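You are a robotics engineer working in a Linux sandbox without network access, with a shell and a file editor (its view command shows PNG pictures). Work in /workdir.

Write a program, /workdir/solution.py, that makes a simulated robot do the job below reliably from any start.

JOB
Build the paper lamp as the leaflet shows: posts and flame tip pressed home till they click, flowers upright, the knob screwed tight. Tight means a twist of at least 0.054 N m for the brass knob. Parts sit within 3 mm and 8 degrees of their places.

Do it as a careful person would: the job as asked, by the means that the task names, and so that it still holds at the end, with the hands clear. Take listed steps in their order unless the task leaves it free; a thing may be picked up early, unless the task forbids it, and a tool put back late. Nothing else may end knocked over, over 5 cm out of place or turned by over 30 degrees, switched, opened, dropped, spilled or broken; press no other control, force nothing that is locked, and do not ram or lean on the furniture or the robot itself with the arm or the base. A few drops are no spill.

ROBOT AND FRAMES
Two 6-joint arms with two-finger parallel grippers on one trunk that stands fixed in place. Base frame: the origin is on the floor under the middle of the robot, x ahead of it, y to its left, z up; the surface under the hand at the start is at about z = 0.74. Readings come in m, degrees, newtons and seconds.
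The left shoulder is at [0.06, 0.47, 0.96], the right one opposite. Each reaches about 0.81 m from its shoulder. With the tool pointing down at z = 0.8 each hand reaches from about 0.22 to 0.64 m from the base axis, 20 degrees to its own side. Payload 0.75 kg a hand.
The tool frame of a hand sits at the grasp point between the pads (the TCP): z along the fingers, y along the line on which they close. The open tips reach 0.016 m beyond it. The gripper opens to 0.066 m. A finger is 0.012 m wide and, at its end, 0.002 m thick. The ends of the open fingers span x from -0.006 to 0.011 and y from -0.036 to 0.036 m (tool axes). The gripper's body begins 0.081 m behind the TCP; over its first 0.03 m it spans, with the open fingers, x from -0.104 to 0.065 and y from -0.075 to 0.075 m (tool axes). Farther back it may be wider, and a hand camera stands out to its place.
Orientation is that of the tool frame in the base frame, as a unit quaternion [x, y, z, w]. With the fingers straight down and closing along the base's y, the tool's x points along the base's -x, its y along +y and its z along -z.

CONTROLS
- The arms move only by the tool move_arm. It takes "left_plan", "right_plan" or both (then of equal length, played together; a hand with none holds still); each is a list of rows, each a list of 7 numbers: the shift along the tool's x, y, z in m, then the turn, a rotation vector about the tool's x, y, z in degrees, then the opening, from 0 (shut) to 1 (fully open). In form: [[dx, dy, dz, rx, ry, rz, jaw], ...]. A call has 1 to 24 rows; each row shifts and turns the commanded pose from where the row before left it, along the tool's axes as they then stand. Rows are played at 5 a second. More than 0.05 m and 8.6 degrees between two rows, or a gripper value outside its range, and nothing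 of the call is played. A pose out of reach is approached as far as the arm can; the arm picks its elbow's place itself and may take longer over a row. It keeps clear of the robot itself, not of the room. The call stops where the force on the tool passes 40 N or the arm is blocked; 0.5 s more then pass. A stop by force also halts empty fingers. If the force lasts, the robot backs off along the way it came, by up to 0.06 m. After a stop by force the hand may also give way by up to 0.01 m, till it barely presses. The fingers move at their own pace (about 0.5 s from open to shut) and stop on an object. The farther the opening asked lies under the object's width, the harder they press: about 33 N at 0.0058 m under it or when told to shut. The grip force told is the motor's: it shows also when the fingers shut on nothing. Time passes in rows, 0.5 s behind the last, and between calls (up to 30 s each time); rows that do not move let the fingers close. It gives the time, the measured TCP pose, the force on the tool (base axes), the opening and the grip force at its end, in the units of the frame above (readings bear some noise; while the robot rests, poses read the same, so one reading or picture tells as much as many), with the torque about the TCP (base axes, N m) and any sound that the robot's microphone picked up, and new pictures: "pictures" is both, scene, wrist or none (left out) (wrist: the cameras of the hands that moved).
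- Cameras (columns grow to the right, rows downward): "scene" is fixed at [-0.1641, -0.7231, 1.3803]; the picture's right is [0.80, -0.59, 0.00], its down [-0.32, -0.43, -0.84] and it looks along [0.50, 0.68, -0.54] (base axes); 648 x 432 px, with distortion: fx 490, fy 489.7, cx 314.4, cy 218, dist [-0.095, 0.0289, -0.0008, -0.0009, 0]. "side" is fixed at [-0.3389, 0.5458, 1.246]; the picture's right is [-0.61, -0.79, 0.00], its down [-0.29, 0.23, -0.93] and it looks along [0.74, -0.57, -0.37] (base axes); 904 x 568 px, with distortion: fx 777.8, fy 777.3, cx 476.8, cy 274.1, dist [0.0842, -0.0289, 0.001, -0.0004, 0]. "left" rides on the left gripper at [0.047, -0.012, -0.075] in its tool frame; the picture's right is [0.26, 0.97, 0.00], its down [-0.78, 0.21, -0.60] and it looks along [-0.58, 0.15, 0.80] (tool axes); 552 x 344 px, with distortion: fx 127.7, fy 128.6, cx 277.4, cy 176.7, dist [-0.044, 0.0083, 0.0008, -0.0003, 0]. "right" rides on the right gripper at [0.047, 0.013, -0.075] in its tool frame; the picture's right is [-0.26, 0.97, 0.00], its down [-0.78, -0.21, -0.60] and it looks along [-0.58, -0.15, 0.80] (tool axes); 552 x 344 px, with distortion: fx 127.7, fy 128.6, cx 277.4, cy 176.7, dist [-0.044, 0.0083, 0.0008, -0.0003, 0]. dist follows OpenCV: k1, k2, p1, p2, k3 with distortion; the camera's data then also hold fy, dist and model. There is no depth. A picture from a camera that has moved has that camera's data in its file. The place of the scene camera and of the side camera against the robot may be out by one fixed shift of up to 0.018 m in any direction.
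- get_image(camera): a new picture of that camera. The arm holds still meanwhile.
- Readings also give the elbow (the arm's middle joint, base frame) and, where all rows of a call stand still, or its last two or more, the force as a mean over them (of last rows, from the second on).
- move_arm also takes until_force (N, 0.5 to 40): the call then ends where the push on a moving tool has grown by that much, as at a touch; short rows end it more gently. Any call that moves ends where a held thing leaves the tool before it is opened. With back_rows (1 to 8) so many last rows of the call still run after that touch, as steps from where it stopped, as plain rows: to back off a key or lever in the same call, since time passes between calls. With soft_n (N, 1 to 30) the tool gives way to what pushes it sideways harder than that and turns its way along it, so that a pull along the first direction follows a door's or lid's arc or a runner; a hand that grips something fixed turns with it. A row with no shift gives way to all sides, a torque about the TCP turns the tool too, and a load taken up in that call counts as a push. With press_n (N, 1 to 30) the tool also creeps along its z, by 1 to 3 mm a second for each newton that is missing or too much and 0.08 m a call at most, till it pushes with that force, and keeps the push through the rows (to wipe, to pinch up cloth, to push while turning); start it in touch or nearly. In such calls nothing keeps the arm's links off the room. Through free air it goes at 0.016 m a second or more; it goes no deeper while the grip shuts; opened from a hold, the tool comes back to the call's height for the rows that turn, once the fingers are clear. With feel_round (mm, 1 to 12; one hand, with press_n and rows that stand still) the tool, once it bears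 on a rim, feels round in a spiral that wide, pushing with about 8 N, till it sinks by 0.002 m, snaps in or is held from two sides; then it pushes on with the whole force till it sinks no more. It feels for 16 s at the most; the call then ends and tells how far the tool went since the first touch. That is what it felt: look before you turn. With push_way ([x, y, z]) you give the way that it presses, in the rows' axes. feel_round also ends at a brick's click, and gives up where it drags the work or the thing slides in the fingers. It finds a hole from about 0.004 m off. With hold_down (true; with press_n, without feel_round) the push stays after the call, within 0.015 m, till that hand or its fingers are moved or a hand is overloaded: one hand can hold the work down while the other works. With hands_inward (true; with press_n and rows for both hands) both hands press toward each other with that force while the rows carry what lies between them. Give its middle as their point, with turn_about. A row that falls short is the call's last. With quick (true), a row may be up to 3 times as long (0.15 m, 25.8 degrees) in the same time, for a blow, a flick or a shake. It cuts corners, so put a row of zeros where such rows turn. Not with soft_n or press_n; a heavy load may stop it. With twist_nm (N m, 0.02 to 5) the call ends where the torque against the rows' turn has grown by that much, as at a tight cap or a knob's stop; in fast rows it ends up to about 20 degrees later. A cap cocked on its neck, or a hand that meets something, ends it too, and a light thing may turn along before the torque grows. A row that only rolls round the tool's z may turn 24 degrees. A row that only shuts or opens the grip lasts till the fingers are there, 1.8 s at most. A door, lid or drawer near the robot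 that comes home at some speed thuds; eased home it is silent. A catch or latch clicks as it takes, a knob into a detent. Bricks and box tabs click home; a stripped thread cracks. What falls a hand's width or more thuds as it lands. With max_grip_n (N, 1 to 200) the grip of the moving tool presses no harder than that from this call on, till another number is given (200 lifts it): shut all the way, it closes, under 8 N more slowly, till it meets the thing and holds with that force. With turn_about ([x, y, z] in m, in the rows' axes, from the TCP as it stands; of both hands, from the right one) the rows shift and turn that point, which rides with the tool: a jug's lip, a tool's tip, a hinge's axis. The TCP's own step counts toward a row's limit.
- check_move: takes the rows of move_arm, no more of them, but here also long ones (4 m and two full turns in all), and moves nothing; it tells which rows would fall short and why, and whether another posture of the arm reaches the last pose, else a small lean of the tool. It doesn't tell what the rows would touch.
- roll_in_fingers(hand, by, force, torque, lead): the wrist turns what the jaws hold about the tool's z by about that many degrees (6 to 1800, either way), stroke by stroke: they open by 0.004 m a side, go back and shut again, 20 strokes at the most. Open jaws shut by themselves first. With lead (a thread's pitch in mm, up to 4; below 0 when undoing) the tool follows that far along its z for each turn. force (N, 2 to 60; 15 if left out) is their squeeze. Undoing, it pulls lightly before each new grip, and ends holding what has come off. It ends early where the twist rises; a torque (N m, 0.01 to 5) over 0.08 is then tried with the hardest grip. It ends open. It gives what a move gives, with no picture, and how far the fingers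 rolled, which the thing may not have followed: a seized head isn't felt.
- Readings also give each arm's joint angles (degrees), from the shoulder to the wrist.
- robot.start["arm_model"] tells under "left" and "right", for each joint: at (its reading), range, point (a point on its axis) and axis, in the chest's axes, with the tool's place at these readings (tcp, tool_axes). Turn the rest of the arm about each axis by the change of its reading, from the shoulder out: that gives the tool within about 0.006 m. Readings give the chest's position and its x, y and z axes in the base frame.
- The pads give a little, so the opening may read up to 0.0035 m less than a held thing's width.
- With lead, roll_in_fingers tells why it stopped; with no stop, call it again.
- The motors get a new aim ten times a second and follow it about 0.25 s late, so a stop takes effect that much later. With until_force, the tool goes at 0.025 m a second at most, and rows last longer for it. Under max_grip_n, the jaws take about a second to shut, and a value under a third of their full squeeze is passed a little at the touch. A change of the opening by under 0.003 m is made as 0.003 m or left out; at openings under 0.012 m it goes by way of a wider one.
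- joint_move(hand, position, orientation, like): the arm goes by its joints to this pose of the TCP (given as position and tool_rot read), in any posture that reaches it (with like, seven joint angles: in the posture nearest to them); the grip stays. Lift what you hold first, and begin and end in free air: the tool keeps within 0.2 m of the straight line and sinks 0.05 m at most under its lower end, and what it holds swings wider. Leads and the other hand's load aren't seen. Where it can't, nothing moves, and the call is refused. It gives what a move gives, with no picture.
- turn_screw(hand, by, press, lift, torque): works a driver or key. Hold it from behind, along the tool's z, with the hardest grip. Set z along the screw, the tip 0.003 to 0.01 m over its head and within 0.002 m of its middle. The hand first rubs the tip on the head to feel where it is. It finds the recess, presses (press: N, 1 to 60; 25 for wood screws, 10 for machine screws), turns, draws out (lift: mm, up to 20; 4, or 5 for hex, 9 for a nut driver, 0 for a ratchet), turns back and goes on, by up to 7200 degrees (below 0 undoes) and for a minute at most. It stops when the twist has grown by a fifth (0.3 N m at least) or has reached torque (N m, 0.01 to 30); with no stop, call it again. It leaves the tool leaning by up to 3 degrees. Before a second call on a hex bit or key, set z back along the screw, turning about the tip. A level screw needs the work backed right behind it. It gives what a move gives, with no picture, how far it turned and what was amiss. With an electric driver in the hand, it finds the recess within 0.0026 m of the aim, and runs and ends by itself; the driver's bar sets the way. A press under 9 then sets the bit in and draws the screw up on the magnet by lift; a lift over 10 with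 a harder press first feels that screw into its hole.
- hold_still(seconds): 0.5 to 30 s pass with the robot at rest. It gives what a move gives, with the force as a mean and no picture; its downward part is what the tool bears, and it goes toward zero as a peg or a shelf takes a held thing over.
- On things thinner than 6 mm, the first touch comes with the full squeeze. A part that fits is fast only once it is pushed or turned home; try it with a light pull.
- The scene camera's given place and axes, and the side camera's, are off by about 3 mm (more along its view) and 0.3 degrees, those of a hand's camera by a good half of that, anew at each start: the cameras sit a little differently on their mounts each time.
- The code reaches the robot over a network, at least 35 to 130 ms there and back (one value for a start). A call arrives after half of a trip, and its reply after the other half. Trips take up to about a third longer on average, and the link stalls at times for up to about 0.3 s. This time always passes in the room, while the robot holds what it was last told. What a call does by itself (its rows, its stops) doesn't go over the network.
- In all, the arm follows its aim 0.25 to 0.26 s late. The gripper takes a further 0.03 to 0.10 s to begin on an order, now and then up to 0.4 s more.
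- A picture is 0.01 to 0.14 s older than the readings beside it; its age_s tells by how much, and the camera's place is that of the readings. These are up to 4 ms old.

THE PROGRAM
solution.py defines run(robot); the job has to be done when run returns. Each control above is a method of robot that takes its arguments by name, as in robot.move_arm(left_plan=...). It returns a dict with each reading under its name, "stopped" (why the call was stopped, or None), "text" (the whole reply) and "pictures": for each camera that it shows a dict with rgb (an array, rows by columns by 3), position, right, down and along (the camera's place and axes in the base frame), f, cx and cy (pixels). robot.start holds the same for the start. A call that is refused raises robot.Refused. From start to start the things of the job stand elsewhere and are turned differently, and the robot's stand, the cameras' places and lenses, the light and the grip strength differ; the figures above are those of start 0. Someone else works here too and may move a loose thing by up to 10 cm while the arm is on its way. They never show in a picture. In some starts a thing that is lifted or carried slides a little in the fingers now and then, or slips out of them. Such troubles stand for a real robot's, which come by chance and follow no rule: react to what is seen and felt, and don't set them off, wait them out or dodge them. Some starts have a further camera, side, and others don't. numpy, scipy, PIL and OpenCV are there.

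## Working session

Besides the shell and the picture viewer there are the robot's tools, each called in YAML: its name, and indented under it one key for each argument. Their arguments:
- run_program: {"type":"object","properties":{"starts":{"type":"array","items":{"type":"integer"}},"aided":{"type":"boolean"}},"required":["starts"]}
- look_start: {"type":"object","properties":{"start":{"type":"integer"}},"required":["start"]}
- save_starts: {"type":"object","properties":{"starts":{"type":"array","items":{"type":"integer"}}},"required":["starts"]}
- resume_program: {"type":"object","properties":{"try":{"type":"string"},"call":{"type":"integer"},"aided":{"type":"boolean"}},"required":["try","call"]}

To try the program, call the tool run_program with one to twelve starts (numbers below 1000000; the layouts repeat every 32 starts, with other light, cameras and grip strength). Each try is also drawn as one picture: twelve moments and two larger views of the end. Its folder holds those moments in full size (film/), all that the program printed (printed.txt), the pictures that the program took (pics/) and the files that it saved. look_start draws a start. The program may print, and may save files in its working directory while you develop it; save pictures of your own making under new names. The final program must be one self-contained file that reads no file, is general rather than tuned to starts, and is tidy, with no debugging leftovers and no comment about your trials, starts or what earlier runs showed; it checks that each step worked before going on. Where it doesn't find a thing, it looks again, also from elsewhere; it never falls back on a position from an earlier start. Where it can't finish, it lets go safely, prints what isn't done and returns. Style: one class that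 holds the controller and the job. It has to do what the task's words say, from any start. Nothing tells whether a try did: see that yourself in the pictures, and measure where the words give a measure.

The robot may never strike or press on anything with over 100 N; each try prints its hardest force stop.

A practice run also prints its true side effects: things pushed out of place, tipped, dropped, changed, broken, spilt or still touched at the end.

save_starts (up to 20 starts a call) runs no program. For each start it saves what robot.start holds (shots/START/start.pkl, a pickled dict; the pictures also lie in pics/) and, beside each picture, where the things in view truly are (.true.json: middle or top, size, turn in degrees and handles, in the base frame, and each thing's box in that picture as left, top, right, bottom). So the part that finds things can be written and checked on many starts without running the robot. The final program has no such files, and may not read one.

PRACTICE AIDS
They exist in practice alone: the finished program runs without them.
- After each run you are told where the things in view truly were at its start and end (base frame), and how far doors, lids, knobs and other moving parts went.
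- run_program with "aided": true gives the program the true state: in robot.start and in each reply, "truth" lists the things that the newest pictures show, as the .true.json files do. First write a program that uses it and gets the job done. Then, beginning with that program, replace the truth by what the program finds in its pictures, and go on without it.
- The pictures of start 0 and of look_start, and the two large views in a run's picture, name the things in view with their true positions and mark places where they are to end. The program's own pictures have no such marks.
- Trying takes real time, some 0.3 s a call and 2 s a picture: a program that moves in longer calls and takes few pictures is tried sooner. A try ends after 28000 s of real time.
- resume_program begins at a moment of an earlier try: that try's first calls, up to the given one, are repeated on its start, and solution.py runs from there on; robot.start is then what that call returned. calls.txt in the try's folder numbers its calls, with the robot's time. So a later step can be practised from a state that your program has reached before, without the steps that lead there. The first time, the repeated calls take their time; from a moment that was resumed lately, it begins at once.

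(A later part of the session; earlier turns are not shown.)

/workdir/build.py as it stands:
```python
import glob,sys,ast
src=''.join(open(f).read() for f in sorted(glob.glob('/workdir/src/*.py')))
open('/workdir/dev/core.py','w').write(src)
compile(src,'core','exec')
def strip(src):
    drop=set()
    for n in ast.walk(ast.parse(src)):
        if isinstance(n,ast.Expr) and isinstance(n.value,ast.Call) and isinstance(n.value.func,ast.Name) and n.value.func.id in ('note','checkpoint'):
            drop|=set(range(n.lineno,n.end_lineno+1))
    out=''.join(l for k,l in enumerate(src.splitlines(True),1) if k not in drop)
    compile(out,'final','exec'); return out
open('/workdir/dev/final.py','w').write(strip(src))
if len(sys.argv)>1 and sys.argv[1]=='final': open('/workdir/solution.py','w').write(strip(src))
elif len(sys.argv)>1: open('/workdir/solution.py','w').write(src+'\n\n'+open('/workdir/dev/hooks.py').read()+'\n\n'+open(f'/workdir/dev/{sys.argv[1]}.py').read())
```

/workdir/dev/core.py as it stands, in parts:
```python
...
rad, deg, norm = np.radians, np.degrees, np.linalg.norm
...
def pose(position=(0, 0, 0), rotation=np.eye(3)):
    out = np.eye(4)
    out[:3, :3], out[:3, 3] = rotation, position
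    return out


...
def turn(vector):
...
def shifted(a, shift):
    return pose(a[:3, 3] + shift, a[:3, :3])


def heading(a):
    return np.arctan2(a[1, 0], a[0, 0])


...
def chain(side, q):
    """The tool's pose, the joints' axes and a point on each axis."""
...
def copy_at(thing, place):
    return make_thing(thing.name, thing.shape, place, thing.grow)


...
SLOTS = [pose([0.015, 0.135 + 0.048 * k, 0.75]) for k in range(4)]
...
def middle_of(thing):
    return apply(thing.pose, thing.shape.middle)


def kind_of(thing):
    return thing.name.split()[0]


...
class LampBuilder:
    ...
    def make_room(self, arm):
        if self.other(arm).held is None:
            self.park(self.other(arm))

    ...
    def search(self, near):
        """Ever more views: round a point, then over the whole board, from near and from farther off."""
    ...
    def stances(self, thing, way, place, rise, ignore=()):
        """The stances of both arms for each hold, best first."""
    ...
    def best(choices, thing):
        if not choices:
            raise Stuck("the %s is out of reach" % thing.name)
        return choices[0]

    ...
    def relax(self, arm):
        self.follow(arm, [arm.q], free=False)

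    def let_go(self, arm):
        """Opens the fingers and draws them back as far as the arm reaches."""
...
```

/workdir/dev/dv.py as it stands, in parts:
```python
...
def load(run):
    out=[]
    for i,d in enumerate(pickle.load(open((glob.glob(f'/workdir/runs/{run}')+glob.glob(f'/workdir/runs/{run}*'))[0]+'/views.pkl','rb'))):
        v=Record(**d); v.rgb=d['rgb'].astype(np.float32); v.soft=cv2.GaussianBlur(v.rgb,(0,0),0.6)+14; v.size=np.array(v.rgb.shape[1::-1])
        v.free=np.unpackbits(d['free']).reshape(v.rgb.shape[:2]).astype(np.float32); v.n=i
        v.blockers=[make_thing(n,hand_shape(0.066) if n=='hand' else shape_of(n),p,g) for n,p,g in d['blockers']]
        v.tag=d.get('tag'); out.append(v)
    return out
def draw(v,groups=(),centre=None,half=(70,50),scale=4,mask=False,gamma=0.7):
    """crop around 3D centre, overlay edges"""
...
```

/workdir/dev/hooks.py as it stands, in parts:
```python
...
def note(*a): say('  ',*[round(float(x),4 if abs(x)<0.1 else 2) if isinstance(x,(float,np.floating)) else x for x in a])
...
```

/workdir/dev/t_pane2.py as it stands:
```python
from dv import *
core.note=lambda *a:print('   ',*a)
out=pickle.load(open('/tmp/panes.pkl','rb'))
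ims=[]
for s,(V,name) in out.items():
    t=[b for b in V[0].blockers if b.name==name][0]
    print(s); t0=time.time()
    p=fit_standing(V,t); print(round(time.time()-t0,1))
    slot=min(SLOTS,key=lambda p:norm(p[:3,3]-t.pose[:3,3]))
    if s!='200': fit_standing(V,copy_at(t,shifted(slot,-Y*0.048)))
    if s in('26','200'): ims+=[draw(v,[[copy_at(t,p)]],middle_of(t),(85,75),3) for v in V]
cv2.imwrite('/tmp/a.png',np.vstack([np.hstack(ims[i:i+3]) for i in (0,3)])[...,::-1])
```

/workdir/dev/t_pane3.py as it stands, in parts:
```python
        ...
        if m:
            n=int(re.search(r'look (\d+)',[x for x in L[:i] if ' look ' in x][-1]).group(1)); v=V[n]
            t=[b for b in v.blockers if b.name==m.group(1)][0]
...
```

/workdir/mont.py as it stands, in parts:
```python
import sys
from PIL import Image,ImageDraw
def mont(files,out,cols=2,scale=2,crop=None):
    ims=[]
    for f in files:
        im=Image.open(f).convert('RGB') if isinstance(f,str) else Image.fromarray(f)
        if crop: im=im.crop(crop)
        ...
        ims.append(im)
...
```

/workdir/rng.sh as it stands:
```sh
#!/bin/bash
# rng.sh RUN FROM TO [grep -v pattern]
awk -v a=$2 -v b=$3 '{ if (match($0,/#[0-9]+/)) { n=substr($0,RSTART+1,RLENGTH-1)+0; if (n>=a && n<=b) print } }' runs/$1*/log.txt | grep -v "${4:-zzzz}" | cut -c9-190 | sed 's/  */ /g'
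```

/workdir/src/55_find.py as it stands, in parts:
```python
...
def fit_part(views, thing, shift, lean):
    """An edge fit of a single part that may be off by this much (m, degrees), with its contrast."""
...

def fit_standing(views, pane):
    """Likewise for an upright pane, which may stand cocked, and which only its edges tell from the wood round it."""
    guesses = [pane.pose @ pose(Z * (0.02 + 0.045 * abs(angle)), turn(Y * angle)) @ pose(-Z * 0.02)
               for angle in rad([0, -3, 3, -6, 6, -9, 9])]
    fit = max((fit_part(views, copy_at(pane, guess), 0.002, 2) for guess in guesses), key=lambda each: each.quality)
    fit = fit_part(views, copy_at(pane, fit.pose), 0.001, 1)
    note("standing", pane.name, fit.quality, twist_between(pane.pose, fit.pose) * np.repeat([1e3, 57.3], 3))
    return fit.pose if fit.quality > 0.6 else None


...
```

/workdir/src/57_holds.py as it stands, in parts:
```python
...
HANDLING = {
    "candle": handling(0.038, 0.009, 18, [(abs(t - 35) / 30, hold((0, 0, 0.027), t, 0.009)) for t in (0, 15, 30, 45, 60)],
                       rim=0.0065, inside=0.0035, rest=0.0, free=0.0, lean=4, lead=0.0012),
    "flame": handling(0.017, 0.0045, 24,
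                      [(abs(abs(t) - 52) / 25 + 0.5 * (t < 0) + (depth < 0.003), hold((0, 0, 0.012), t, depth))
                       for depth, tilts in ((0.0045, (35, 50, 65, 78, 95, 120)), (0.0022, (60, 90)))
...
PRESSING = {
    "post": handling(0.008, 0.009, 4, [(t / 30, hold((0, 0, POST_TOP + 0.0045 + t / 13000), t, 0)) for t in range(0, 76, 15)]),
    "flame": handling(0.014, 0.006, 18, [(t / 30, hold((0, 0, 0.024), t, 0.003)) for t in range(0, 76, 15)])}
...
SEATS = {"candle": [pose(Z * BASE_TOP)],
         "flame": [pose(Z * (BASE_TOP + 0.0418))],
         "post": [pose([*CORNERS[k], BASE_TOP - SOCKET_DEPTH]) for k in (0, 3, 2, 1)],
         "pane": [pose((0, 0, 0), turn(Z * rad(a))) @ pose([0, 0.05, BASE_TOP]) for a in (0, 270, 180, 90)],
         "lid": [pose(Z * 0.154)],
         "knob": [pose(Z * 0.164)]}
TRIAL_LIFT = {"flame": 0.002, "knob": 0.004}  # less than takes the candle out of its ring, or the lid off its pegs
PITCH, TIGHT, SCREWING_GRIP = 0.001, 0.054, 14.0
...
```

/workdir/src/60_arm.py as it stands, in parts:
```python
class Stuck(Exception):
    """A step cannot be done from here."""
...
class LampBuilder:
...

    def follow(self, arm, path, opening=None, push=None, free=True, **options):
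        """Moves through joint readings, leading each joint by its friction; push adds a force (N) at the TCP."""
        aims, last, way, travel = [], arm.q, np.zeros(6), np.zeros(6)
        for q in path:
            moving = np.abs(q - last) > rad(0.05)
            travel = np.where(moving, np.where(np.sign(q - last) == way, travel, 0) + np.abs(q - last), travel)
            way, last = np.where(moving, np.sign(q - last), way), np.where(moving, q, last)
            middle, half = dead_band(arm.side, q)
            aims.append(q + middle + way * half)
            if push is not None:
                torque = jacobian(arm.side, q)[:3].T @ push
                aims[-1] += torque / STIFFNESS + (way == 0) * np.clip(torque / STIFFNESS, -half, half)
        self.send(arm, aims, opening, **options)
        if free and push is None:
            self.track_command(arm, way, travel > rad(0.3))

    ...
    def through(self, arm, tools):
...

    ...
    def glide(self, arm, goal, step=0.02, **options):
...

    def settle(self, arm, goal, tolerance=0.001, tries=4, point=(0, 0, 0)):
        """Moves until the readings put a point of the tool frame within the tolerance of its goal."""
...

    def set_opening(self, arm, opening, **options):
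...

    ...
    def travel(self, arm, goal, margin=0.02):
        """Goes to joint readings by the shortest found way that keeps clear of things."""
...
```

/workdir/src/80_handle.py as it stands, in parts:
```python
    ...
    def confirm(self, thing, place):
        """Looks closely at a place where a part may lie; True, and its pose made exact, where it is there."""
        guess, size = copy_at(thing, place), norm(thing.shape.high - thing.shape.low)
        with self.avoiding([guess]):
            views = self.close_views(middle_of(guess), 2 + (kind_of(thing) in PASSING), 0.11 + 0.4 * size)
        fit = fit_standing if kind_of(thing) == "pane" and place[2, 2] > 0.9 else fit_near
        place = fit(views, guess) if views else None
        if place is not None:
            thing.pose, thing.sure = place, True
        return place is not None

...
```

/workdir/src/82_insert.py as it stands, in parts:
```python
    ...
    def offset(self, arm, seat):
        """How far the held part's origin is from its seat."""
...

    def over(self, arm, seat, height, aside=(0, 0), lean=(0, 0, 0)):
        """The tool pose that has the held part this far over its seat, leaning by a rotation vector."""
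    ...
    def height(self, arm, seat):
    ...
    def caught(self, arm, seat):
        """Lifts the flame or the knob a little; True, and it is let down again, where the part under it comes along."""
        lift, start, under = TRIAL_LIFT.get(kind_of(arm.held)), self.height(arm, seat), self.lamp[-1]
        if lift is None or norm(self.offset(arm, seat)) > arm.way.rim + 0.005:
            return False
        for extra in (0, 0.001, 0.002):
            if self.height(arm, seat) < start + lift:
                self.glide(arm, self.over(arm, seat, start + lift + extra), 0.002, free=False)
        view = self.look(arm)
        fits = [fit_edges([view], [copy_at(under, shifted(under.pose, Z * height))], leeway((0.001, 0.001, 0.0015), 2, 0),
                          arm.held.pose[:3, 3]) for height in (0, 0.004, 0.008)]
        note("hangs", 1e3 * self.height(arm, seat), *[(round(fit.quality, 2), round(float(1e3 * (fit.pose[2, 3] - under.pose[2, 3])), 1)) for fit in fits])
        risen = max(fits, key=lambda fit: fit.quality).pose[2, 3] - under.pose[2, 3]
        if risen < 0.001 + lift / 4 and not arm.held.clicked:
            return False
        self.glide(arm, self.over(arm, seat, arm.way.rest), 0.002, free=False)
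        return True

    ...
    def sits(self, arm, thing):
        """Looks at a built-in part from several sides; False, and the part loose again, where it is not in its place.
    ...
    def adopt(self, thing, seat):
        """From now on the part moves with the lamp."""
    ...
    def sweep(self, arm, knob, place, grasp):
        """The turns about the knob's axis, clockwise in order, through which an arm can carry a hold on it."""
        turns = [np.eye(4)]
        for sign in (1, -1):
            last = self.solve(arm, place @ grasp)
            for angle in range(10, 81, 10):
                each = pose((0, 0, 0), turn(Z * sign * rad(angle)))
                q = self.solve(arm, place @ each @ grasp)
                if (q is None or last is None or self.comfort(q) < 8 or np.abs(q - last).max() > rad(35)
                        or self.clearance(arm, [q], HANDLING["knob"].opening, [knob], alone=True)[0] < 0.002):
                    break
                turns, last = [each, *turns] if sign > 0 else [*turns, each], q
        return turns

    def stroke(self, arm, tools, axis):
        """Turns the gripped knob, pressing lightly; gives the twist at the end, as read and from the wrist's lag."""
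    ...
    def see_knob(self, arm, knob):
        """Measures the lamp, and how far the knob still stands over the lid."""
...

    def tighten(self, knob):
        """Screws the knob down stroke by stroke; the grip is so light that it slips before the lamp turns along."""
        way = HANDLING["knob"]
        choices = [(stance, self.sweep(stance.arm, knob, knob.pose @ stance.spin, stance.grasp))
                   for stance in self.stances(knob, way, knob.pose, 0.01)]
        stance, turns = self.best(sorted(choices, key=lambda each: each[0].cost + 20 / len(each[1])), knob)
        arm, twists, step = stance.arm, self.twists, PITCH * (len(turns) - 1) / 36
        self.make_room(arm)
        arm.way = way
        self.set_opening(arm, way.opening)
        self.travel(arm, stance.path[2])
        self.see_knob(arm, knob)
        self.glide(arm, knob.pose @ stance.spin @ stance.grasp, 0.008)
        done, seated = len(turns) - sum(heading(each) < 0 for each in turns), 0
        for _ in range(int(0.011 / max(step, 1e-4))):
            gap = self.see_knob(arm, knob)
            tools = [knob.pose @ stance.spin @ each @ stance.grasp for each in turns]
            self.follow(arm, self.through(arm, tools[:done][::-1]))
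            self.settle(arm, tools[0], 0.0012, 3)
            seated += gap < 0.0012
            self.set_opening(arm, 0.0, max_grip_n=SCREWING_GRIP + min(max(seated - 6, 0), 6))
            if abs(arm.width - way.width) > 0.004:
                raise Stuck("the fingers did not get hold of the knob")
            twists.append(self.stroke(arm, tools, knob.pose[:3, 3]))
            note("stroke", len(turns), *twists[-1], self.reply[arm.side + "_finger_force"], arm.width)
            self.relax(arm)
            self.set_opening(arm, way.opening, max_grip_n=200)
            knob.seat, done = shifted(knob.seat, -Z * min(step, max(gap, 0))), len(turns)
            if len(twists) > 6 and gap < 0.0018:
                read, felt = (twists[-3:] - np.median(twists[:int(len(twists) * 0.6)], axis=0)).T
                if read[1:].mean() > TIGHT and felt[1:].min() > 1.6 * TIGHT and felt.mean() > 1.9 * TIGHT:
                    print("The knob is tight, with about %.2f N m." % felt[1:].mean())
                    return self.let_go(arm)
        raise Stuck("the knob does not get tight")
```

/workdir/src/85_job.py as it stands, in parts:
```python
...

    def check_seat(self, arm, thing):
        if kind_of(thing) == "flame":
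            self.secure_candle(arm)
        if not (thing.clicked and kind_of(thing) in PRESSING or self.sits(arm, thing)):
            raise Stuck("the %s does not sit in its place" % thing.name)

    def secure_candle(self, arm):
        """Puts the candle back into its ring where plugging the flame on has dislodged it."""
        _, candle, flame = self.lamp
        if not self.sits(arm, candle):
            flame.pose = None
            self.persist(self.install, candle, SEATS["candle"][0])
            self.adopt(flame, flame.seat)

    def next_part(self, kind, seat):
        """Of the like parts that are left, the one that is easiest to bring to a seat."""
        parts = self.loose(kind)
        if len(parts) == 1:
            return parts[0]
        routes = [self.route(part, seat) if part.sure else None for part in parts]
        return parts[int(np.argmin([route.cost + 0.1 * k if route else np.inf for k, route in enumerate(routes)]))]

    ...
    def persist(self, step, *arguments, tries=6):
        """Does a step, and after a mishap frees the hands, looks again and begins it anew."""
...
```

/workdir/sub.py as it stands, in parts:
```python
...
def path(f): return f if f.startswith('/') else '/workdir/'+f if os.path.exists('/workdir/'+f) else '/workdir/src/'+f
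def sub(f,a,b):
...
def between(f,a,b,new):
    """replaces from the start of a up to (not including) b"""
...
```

```bash
cd /workdir && ./rng.sh 045_start219 960 995 cells; sed -n '975,992p' runs/045_start219/calls.txt | cut -c1-200; cat > dev/t_219.py <<'EOF'
from dv import *
V=load('045_start219')
vs=[v for v in V if 940<v.call<1004]
print([(v.n,v.call) for v in vs])
ims=[draw(v,[],None,scale=1) for v in vs[1:7]]
cv2.imwrite('/tmp/a.png',np.vstack([np.hstack(ims[:3]),np.hstack(ims[3:6])])[...,::-1])
M=pickle.load(open('/workdir/runs/045_start219/moves.pkl','rb'))
for m in M:
    if 963<m['call']<992: print(m['call'],len(m['aims']),deg(m['q']),deg(m['aims'][-1]-m['q']),m['force'],chain('right',m['q'])[0][:3,3]*1e3)
EOF
cd dev; python3 t_219.py
```

```text
#960] stroke 16 0.0241 0.0064 15.2 0.0266
#963] look 198 right sure [ 0.13 -0.13 -0.03 -0.00 0.02 -0.06]
#963] lamp 0.8 975 [-83.23 -43.20 748.59] -14.62
#963] knob 0.7 1.34
#975] stroke 16 0.28 0.23 12.2 0.0266
#978] look 199 right sure [ 0.12 -0.10 -0.12 -0.00 -0.06 -0.06]
#978] lamp 0.77 1019 [-82.86 -42.90 748.47] -15.05
#978] knob 0.75 0.92
#987] !! move_arm stopped in row 4 (right hand): the held thing left the tool; the commanded pose is now the measured one ['stopped in row 4 (right hand): the held thing left the 
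#987] TROUBLE the right arm stopped: stopped in row 4 (right hand): the held thing left the tool; the commanded pose is now the measured one
#991] look 200 right sure [ 0.04 -0.16 0.24 0.02 -0.04 -0.03]
#994] look 201 right UNSURE [-0.22 0.10 0.24 0.09 -0.01 0.00]
#994] lamp 0.26 663 [-87.69 -50.86 748.07] -20.03
#994] TROUBLE the lamp is not where it was
975 1237.5 s move_arm
976 1238.2 s move_arm
977 1239.0 s move_arm
978 1239.1 s get_image
979 1239.5 s check_move
980 1245.0 s move_arm
981 1245.0 s check_move
982 1247.0 s move_arm
983 1248.6 s move_arm
984 1248.7 s check_move
985 1254.0 s move_arm
986 1254.1 s check_move
987 1255.7 s move_arm
988 1256.5 s move_arm
989 1257.5 s move_arm
990 1258.8 s move_arm
991 1258.9 s get_image
992 1259.1 s check_move
[(197, 951), (198, 963), (199, 978), (200, 991), (201, 994), (202, 997), (203, 1000), (204, 1003)]
967 16 [ 34.24  43.98  47.48  20.88  84.73 -84.50] [-0.00  0.01 -1.40  0.31  0.53  0.15] [-15.4, -11.0, -2.8] [486.98 -93.72 940.69]
968 1 [ 34.24  44.07  47.36  20.86  84.81 -84.61] [ 0.29 -0.08 -1.28  0.13  0.46  0.63] [-0.7, -1.2, 1.4] [487.08 -93.71 940.40]
969 1 [ 34.24  44.07  47.36  20.86  84.81 -84.61] [ 0.29 -0.08 -1.28  0.13  0.46  0.63] [0.0, -0.3, 1.1] [487.08 -93.71 940.40]
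970 1 [ 34.29  44.06  47.38  20.86  84.80 -84.57] [ 0.23 -0.07 -1.30  0.13  0.46  0.59] [-2.2, -1.6, 2.0] [486.70 -93.30 940.40]
971 1 [ 34.39  44.22  47.09  20.71  84.91 -84.41] [ 0.12 -0.26 -0.93  0.29  0.31  0.38] [-7.2, -5.2, -0.2] [486.78 -92.71 940.19]
975 16 [ 48.25  44.77  46.31 -19.25  85.85  80.20] [-0.08  0.26 -1.67  0.06  1.01  0.97] [-9.8, -11.8, -0.3] [484.80 -92.61 937.10]
976 1 [ 48.27  44.70  46.46 -19.32  85.67  80.28] [-0.02 -1.21 -0.58 -0.08  0.17 -0.08] [13.8, 15.7, 4.9] [484.92 -92.49 937.11]
977 1 [ 48.27  44.71  47.00 -19.25  85.12  80.22] [-0.01 -1.22 -1.12 -0.14  0.72 -0.02] [12.3, 14.4, 2.2] [484.79 -92.31 934.10]
982 16 [ 34.34  44.03  47.52  20.83  84.38 -83.95] [-0.10 -0.12 -1.17  0.34  0.53 -0.05] [-15.6, -9.0, -2.5] [487.24 -92.48 940.01]
983 1 [ 34.37  44.39  47.09  20.83  84.70 -84.23] [-0.15 -0.50 -0.73  0.34  0.19  0.22] [1.9, 1.7, 2.3] [487.20 -92.09 938.70]
987 16 [ 45.65  38.17  57.47 -18.10  74.37  63.84] [  2.53   7.10 -13.17  -1.08  12.69  17.70] [7.1, 6.2, 2.2] [ 498.61 -106.80  942.31]
988 1 [ 45.65  38.17  57.47 -18.10  74.37  63.84] [ 0.00 -1.23 -0.43 -0.13 -0.05  0.00] [6.9, 6.8, 2.6] [ 498.61 -106.80  942.31]
989 1 [ 45.66  38.19  57.44 -18.25  74.40  63.97] [-0.01 -1.24 -0.41  0.02 -0.07 -0.13] [1.7, 2.7, 0.8] [ 498.90 -107.02  942.50]
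990 4 [ 47.07  36.51  53.98 -17.91  80.21  63.26] [ 0.13 -2.72 -0.56 -0.11 -0.07  0.06] [1.8, 1.6, -5.7] [ 484.80 -102.11  975.60]
```

View /tmp/a.png

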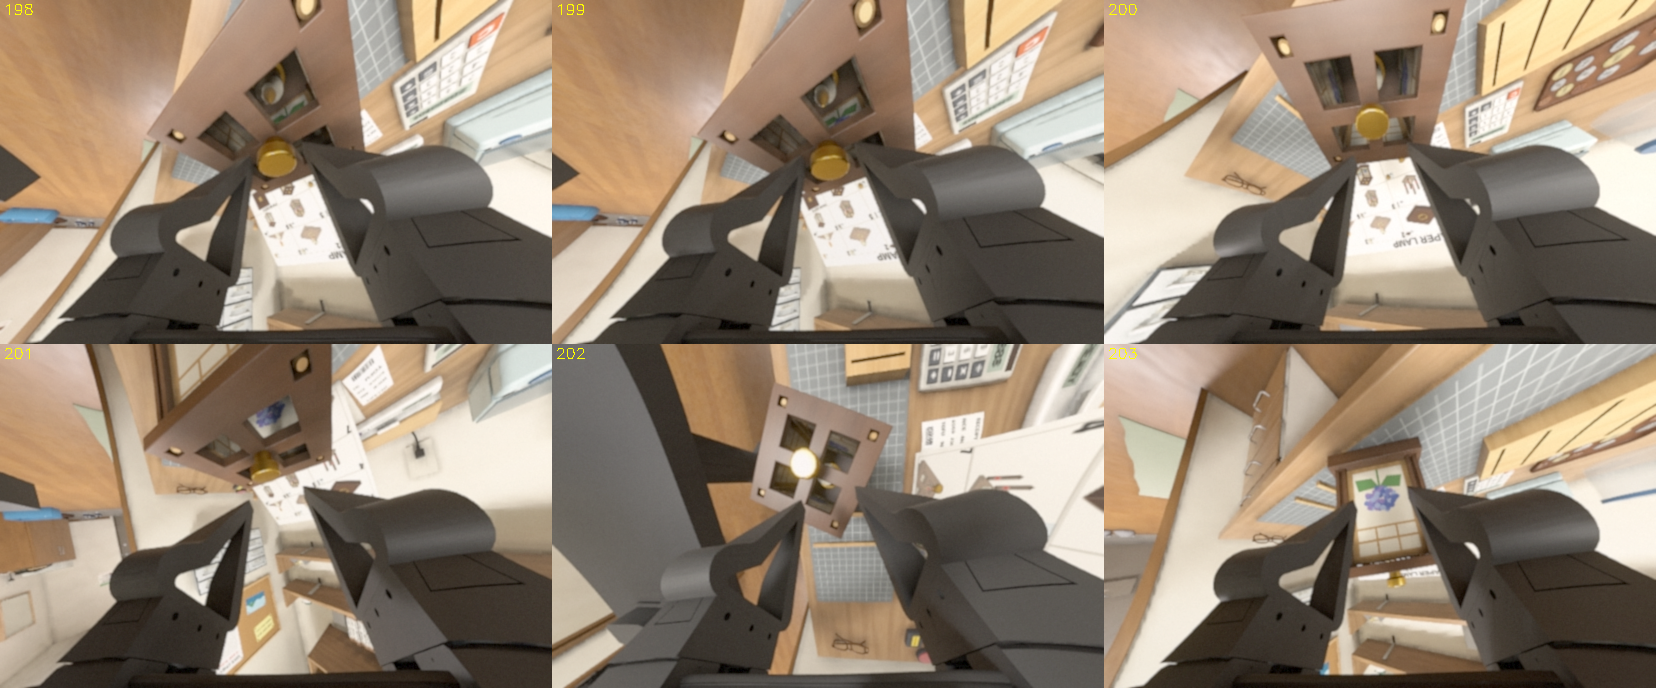

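```bash
cd /workdir && grep -n "STIFFNESS =" -A3 src/*.py | cut -c1-200; python3 - <<'EOF'
import glob,re,numpy as np
for f in sorted(glob.glob('runs/04[0-5]*/log.txt')):
    L=open(f).read()
    S=[list(map(float,m)) for m in re.findall(r'stroke (\d+) (\S+) (\S+) (\S+) (\S+)',L)]
    if not S: continue
    S=np.array(S); G=[float(x) for x in re.findall(r'\]\s+knob \S+ (\S+)',L)]
    part=L[L.index('stroke'):]
    P=np.array([list(map(float,m)) for m in re.findall(r'lamp \S+ \d+ \[\s*(\S+)\s+(\S+)\s+\S+\] (\S+)',part)])
    print(f[5:-8],'n',len(S),'turns',int(S[-1,0]),'gap',G[-4:],'felt',S[-4:,2].round(2),'base',np.median(S[:int(len(S)*.6),2]).round(2),'drift',(P[-1]-P[0]).round(1) if len(P) else '','last',(P[-1]-P[-3]).round(1) if len(P)>2 else '')
EOF
```

```text
src/10_head.py:29:STIFFNESS = np.array([43.0, 265.0, 227.0, 78.0, 37.0, 10.4])
src/10_head.py-30-LINK_WEIGHTS = 9.81 * np.array([0.8, 0.85, 0.9])
src/10_head.py-31-SAG = rad([0.0, -0.138, -0.108, -0.556, -0.357, 0.0])
src/10_head.py-32-DEAD_BAND = rad([0.146, 0.177, 0.43, 0.176, 0.207, 0.184])
042_start38 n 15 turns 17 gap [2.22, 1.64, 1.18, 1.24] felt [-0.03  0.14  0.18  0.18] base -0.01 drift [ 0.4 -0.7 -1.3] last [ 0.7 -0.7 -1.5]
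042_start47 n 15 turns 17 gap [1.99, 1.56, 1.11, 0.87] felt [0.02 0.06 0.2  0.23] base 0.03 drift [  5.6 -10.4  -7.9] last [ 2.8 -4.1 -3.7]
042_start48 n 20 turns 17 gap [0.38, 0.44, 0.35, 0.28] felt [0.11 0.11 0.15 0.17] base 0.04 drift [ 0.4 -0.2 -1.3] last [-0.1 -0.1 -0.4]
042_start49 n 18 turns 15 gap [1.49, 1.21, 1.09, 1.09] felt [0.05 0.18 0.17 0.2 ] base 0.03 drift [ 1.5 -1.3 -2.3] last [ 0.3  0.2 -0.6]
042_start50 n 18 turns 14 gap [1.77, 1.42, 0.93, 0.81] felt [0.08 0.08 0.31 0.24] base 0.04 drift [-0.6 -0.5 -0.7] last [ 0.1 -0.1 -0.7]
042_start52 n 22 turns 12 gap [1.54, 1.19, 1.19, 1.1] felt [-0.03  0.22  0.16  0.16] base 0.02 drift [ 6.3 -8.2 -6.8] last [ 0.3  0.3 -0.8]
042_start54 n 21 turns 12 gap [1.23, 0.92, 0.64, 0.47] felt [-0.04  0.07  0.19  0.17] base -0.02 drift [1.1 1.4 0.1] last [ 0.4 -0.2 -0.8]
042_start55 n 15 turns 17 gap [2.22, 1.91, 1.35, 1.02] felt [0.06 0.   0.17 0.21] base 0.01 drift [ 3.8 -6.2 -5.2] last [ 2.6 -3.2 -3.4]
045_start167 n 21 turns 13 gap [1.1, 0.71, 0.65, 0.71] felt [0.06 0.1  0.12 0.11] base -0.03 drift [ 1.  -7.1 -4.1] last [-0.1  0.1 -0.4]
045_start205 n 15 turns 17 gap [1.03, 0.57, 0.47, 0.39] felt [-0.06  0.06  0.11  0.16] base -0.04 drift [ 0.4 -0.  -0.6] last [ 0.   0.4 -0.8]
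045_start210 n 18 turns 14 gap [1.79, 1.37, 1.01, 0.87] felt [0.05 0.08 0.23 0.22] base 0.03 drift [ 0.1  0.1 -1. ] last [ 0.5  0.2 -0.8]
045_start215 n 15 turns 17 gap [2.31, 1.83, 1.35, 1.15] felt [0.02 0.08 0.25 0.27] base 0.04 drift [ 2.6 -2.4 -2.2] last [ 0.  -0.3 -0.2]
045_start219 n 14 turns 16 gap [2.11, 1.68, 1.34, 0.92] felt [0.04 0.02 0.01 0.23] base 0.01 drift [-14.3 -31.   13.5] last [-17.  -17.9  21.7]
045_start224 n 18 turns 14 gap [1.35, 1.0, 0.64, 0.49] felt [0.06 0.07 0.19 0.18] base 0.02 drift [-0.2  0.2 -0.6] last [ 0.4 -0.5 -0.8]
```

```bash
cd /workdir && cat > /tmp/p.py <<'EOF'
from sub import *
sub('60_arm.py','''    def follow(self, arm, path, opening=None, push=None, free=True, **options):
        """Moves through joint readings, leading each joint by its friction; push adds a force (N) at the TCP."""''',
'''    def follow(self, arm, path, opening=None, push=None, free=True, lead=1.0, **options):
        """Moves through joint readings, leading each joint by a share of its friction; push adds a force (N) at the TCP."""''')
sub('60_arm.py','''            aims.append(q + middle + way * half)
''','''            aims.append(q + middle + lead * way * half)
''')
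sub('82_insert.py','''        for extra in (0, 0.001, 0.002):
            if self.height(arm, seat) < start + lift:
                self.glide(arm, self.over(arm, seat, start + lift + extra), 0.002, free=False)
''','''        for lead in np.arange(0.1, 1.7, 0.15):
            if self.height(arm, seat) < start + lift:
                self.glide(arm, self.over(arm, seat, start + lift), free=False, lead=lead)
                note("lift", lead, 1e3 * (self.offset(arm, seat) - Z * start))
''')
sub('57_holds.py','TRIAL_LIFT = {"flame": 0.002, "knob": 0.004}','TRIAL_LIFT = {"flame": 0.002, "knob": 0.0025}')
sub('82_insert.py','for angle in range(10, 81, 10):','for angle in (10, 20, 30, 40):')
between('82_insert.py','    def tighten(self, knob):','        raise Stuck("the knob does not get tight")','''    def tighten(self, knob):
        """Screws the knob down stroke by stroke.

        The grip is so light that it slips before the lamp turns along, and the last strokes are so short
        that a tight knob does not roll out of the fingers.
        """
        way = HANDLING["knob"]
        choices = [(stance, self.sweep(stance.arm, knob, knob.pose @ stance.spin, stance.grasp))
                   for stance in self.stances(knob, way, knob.pose, 0.01)]
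        stance, turns = self.best(sorted(choices, key=lambda each: each[0].cost + 20 / len(each[1])), knob)
        arm, twists = stance.arm, self.twists
        self.make_room(arm)
        arm.way = way
        self.set_opening(arm, way.opening)
        self.travel(arm, stance.path[2])
        self.see_knob(arm, knob)
        self.glide(arm, knob.pose @ stance.spin @ stance.grasp, 0.008)
        at, seated = sum(heading(each) > 0 for each in turns), 0.0
        for _ in range(600 // len(turns)):
            gap = self.see_knob(arm, knob)
            first = min(at, max(len(turns) - 6, 0)) if gap < 0.002 else 0
            tools = [knob.pose @ stance.spin @ each @ stance.grasp for each in turns[first:]]
            self.follow(arm, self.through(arm, tools[at - first::-1]))
            self.settle(arm, tools[0], 0.0012, 3)
            self.set_opening(arm, 0.0, max_grip_n=SCREWING_GRIP + float(np.clip(4 * (seated - 1.8), 0, 6)))
            if abs(arm.width - way.width) > 0.004:
                raise Stuck("the fingers did not get hold of the knob")
            twists.append(self.stroke(arm, tools, knob.pose[:3, 3]))
            note("stroke", len(tools), *twists[-1], self.reply[arm.side + "_finger_force"], arm.width)
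            self.relax(arm)
            self.set_opening(arm, way.opening, max_grip_n=200)
            at, turned = len(turns) - 1, (len(tools) - 1) / 36
            knob.seat, seated = shifted(knob.seat, -Z * np.clip(gap, 0, turned * PITCH)), seated + turned * (gap < 0.0012)
            if len(twists) > 6 and gap < 0.0018:
                read, felt = (twists[-3:] - np.median(twists[:int(len(twists) * 0.6)], axis=0)).T
                if read[1:].mean() > TIGHT and felt[1:].min() > 1.6 * TIGHT and felt.mean() > 1.9 * TIGHT:
                    print("The knob is tight, with about %.2f N m." % felt[1:].mean())
                    return self.let_go(arm)
''')
between('85_job.py','    def check_seat(self, arm, thing):','    def next_part','''    def check_seat(self, arm, thing):
        if kind_of(thing) in TRIAL_LIFT:
            self.secure_carrier(arm)
        if not (thing.clicked and kind_of(thing) in PRESSING or self.sits(arm, thing)):
            raise Stuck("the %s does not sit in its place" % thing.name)

    def secure_carrier(self, arm):
        """Puts the candle or the lid back in its place where fitting the flame or the knob has dislodged it."""
        carrier, part = self.lamp[-2:]
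        if not self.sits(arm, carrier):
            part.pose = None
            self.persist(self.install, carrier, SEATS[kind_of(carrier)][0])
            self.adopt(part, part.seat)

''')
EOF
PYTHONPATH=/workdir python3 /tmp/p.py && python3 build.py drop; grep -A8 "INJECT drop pane" runs/045_start26/log.txt | grep -v cells | cut -c9-150; cat > dev/t_26.py <<'EOF'
from dv import *
import re
L=open('/workdir/runs/045_start26/log.txt').read(); n=int(re.search(r'look (\d+)',L[L.index('INJECT drop pane'):]).group(1))
V=load('045_start26')[n:n+3]
pickle.dump(V,open('/tmp/p26.pkl','wb'))
t=[b for b in V[0].blockers if b.name=='pane 3'][0]
ims=[draw(v,[[t]],middle_of(t),(85,75),3) for v in V]
cv2.imwrite('/tmp/a.png',np.hstack(ims)[...,::-1])
EOF
cd dev; python3 t_26.py
```

```text
#520] INJECT drop pane 3 28
#523]    TROUBLE the pane 3 has slipped out of the fingers
#526]    look 121 left sure [ 0.79 -0.58  1.07 -0.07  0.12  0.02]
#529]    look 122 left sure [ 0.14 -0.09 -0.09  0.10  0.00  0.04]
#532]    look 123 left sure [ 0.05  0.29 -0.37  0.11 -0.06 -0.03]
#532]    standing pane 3 0.46 [-2.75 -0.95  4.77 -4.51  6.60 -2.07]
#534]    look 124 left sure [ 0.14 -0.19  0.29  0.05 -0.02  0.04]
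#539]    look 125 left sure [ 0.26 -0.44  0.50 -0.04  0.05  0.15]
#542]    look 126 left sure [-0.04  0.23  0.30 -0.15 -0.05 -0.06]
```

View /tmp/a.png

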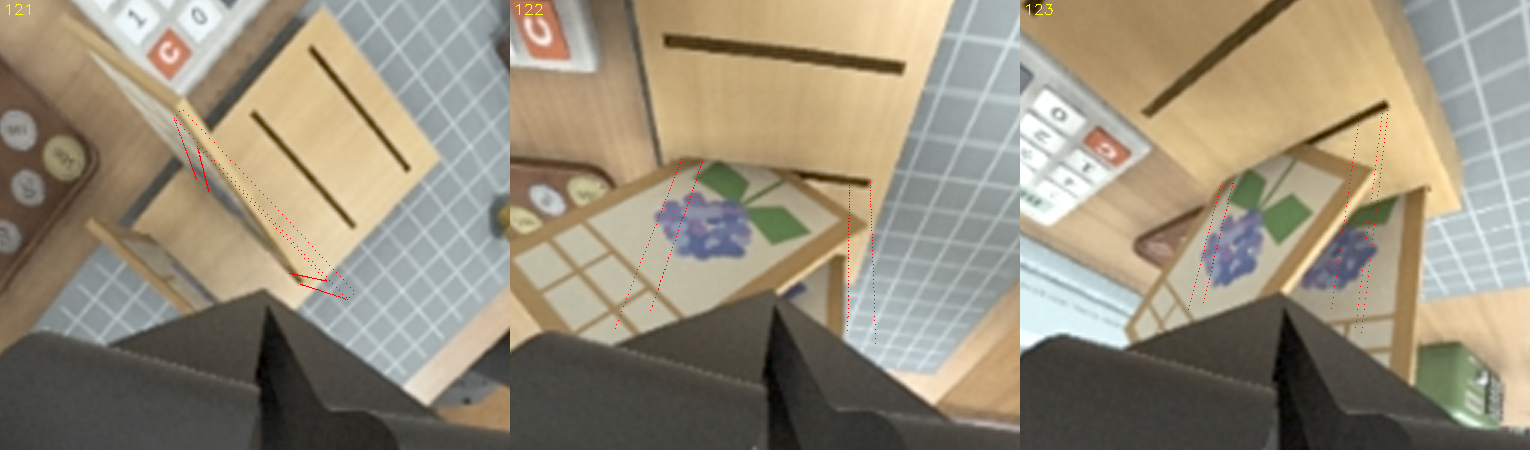

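```bash
cd /workdir && cat > /tmp/p.py <<'EOF'
from sub import *
between('55_find.py','def fit_standing(views, pane):','    fit = fit_part(views, copy_at(pane, fit.pose), 0.001, 1)','''def cocked(angle):
    """How a pane sits in a slot of the rack when it leans by an angle on the slot's end."""
    side = np.sign(angle)
    return pose(X * (0.046 * side - 0.026 * np.tan(angle)), turn(Y * angle)) @ pose(-X * 0.045 * side)


def fit_standing(views, pane):
    """The pose in which close views show a pane on edge, or None; only its outline tells it from the wood round it."""
    guesses = [pane.pose] + [slot @ cocked(angle) for angle in rad(np.arange(-60, 61, 3))
                             for slot in SLOTS if abs(slot[1, 3] - pane.pose[1, 3]) < 0.02]
    fit = max((fit_part(views, copy_at(pane, guess), 0.002, 2) for guess in guesses), key=lambda each: each.quality)
''')
sub('80_handle.py','place[2, 2] > 0.9','abs(place[2, 1]) < 0.3')
EOF
PYTHONPATH=/workdir python3 /tmp/p.py && python3 build.py drop; cd dev; python3 t_pane2.py; cat t_far.py | head -20; cat > t_26b.py <<'EOF'
from dv import *
core.note=lambda *a:print('   ',*a)
V=pickle.load(open('/tmp/p26.pkl','rb'))
t=[b for b in V[0].blockers if b.name=='pane 3'][0]
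p=fit_standing(V,t)
pickle.dump(p,open('/tmp/p26pose.pkl','wb'))
EOF
python3 t_26b.py
```

```text
26
    standing pane 2 0.7801967372298896 [ 2.04  0.08  3.27 -0.09 -5.67 -0.23]
3.0
    standing pane 2 0.23246339741754943 [  8.76   0.25  18.45   1.42 -26.35  -0.66]
167
    standing pane 3 0.8376469325454808 [-0.31 -2.01  0.31  1.82 -0.16 -4.85]
3.0
    standing pane 3 0.29430831171354616 [ 0.27 -2.26  6.81 -1.83  5.03 -2.12]
200
    standing pane 1 0.9063925279550961 [ 1.56 -3.48  3.89  0.16 -5.68 -4.07]
3.5
205
    standing pane 2 0.8337770383562821 [ 3.50 -0.27  4.63 -0.49 -6.02 -0.16]
3.6
    standing pane 2 0.28865541642294157 [-0.39  0.36  2.51 -2.50 -0.35 -0.45]
210
    standing pane 3 0.8408378756989794 [-0.55 -2.40  0.07  0.19 -0.08 -4.47]
3.6
    standing pane 3 0.32806354892898054 [ 0.78  1.32 -2.73  1.88 -1.11  0.59]
215
    standing pane 4 0.8612755683150239 [ 1.34 -0.64 -0.50 -1.31 -0.00  0.51]
3.4
    standing pane 4 0.31876309370452177 [-12.92  -1.86  25.51  -0.61  40.03   3.83]
from dv import *
def state(name):
    j=object.__new__(LampBuilder); d,_=pickle.load(open('/workdir/runs/'+name,'rb')); vars(j).update(d)
    for t in [*j.things,j.board]: t.shape=getattr(core,kind_of(t).upper())
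    return j
core.note=lambda *a:None
if __name__=='__main__':
  for run in ('042_start54','042_start55','042_start49','042_start38'):
    j=state(run+'/state_06.pkl')
    for a in j.arms:
        e=a.errors[12:]; e[:2]=np.array([-0.57,-0.05])+wrap(e[:2]+[0.57,0.05],0.05); a.anchor=None
    j.move_lamp(pose([-0.089,-0.034,MAT_Z]))
    for t in j.things:
        if t.name in('knob','lid'): t.pose=None
    p=j.loose('post')[0]
    for tag,P in (('bed',BEDS[3]),('moved',shifted(BEDS[3],np.array([-0.001,-0.003,0]))),('roll+3',BEDS[3]@pose((0,0,0),turn(Z*rad(3)))),('roll-3',BEDS[3]@pose((0,0,0),turn(Z*rad(-3)))),('low',shifted(BEDS[3],-Z*0.002)),
                  ('flip',BEDS[3]@pose(Z*0.155,turn(Y*np.pi)))):
        p.pose=P
        print(run,tag,[(s.arm.side,round(s.cost,1),round(min(j.comfort(q) for q in s.path))) for s in j.at_rest(p)],[(s.arm.side,round(s.cost,1),round(min(j.comfort(q) for q in s.path))) for s in j.at_rest(p,PASSING)])
    print([(s.arm.side,round(s.cost,1)) for s in j.at_seat(p,SEATS['post'][3])])
    standing pane 3 0.8965399131213335 [-9.33  0.57 28.09 -0.43 39.39  0.13]
```

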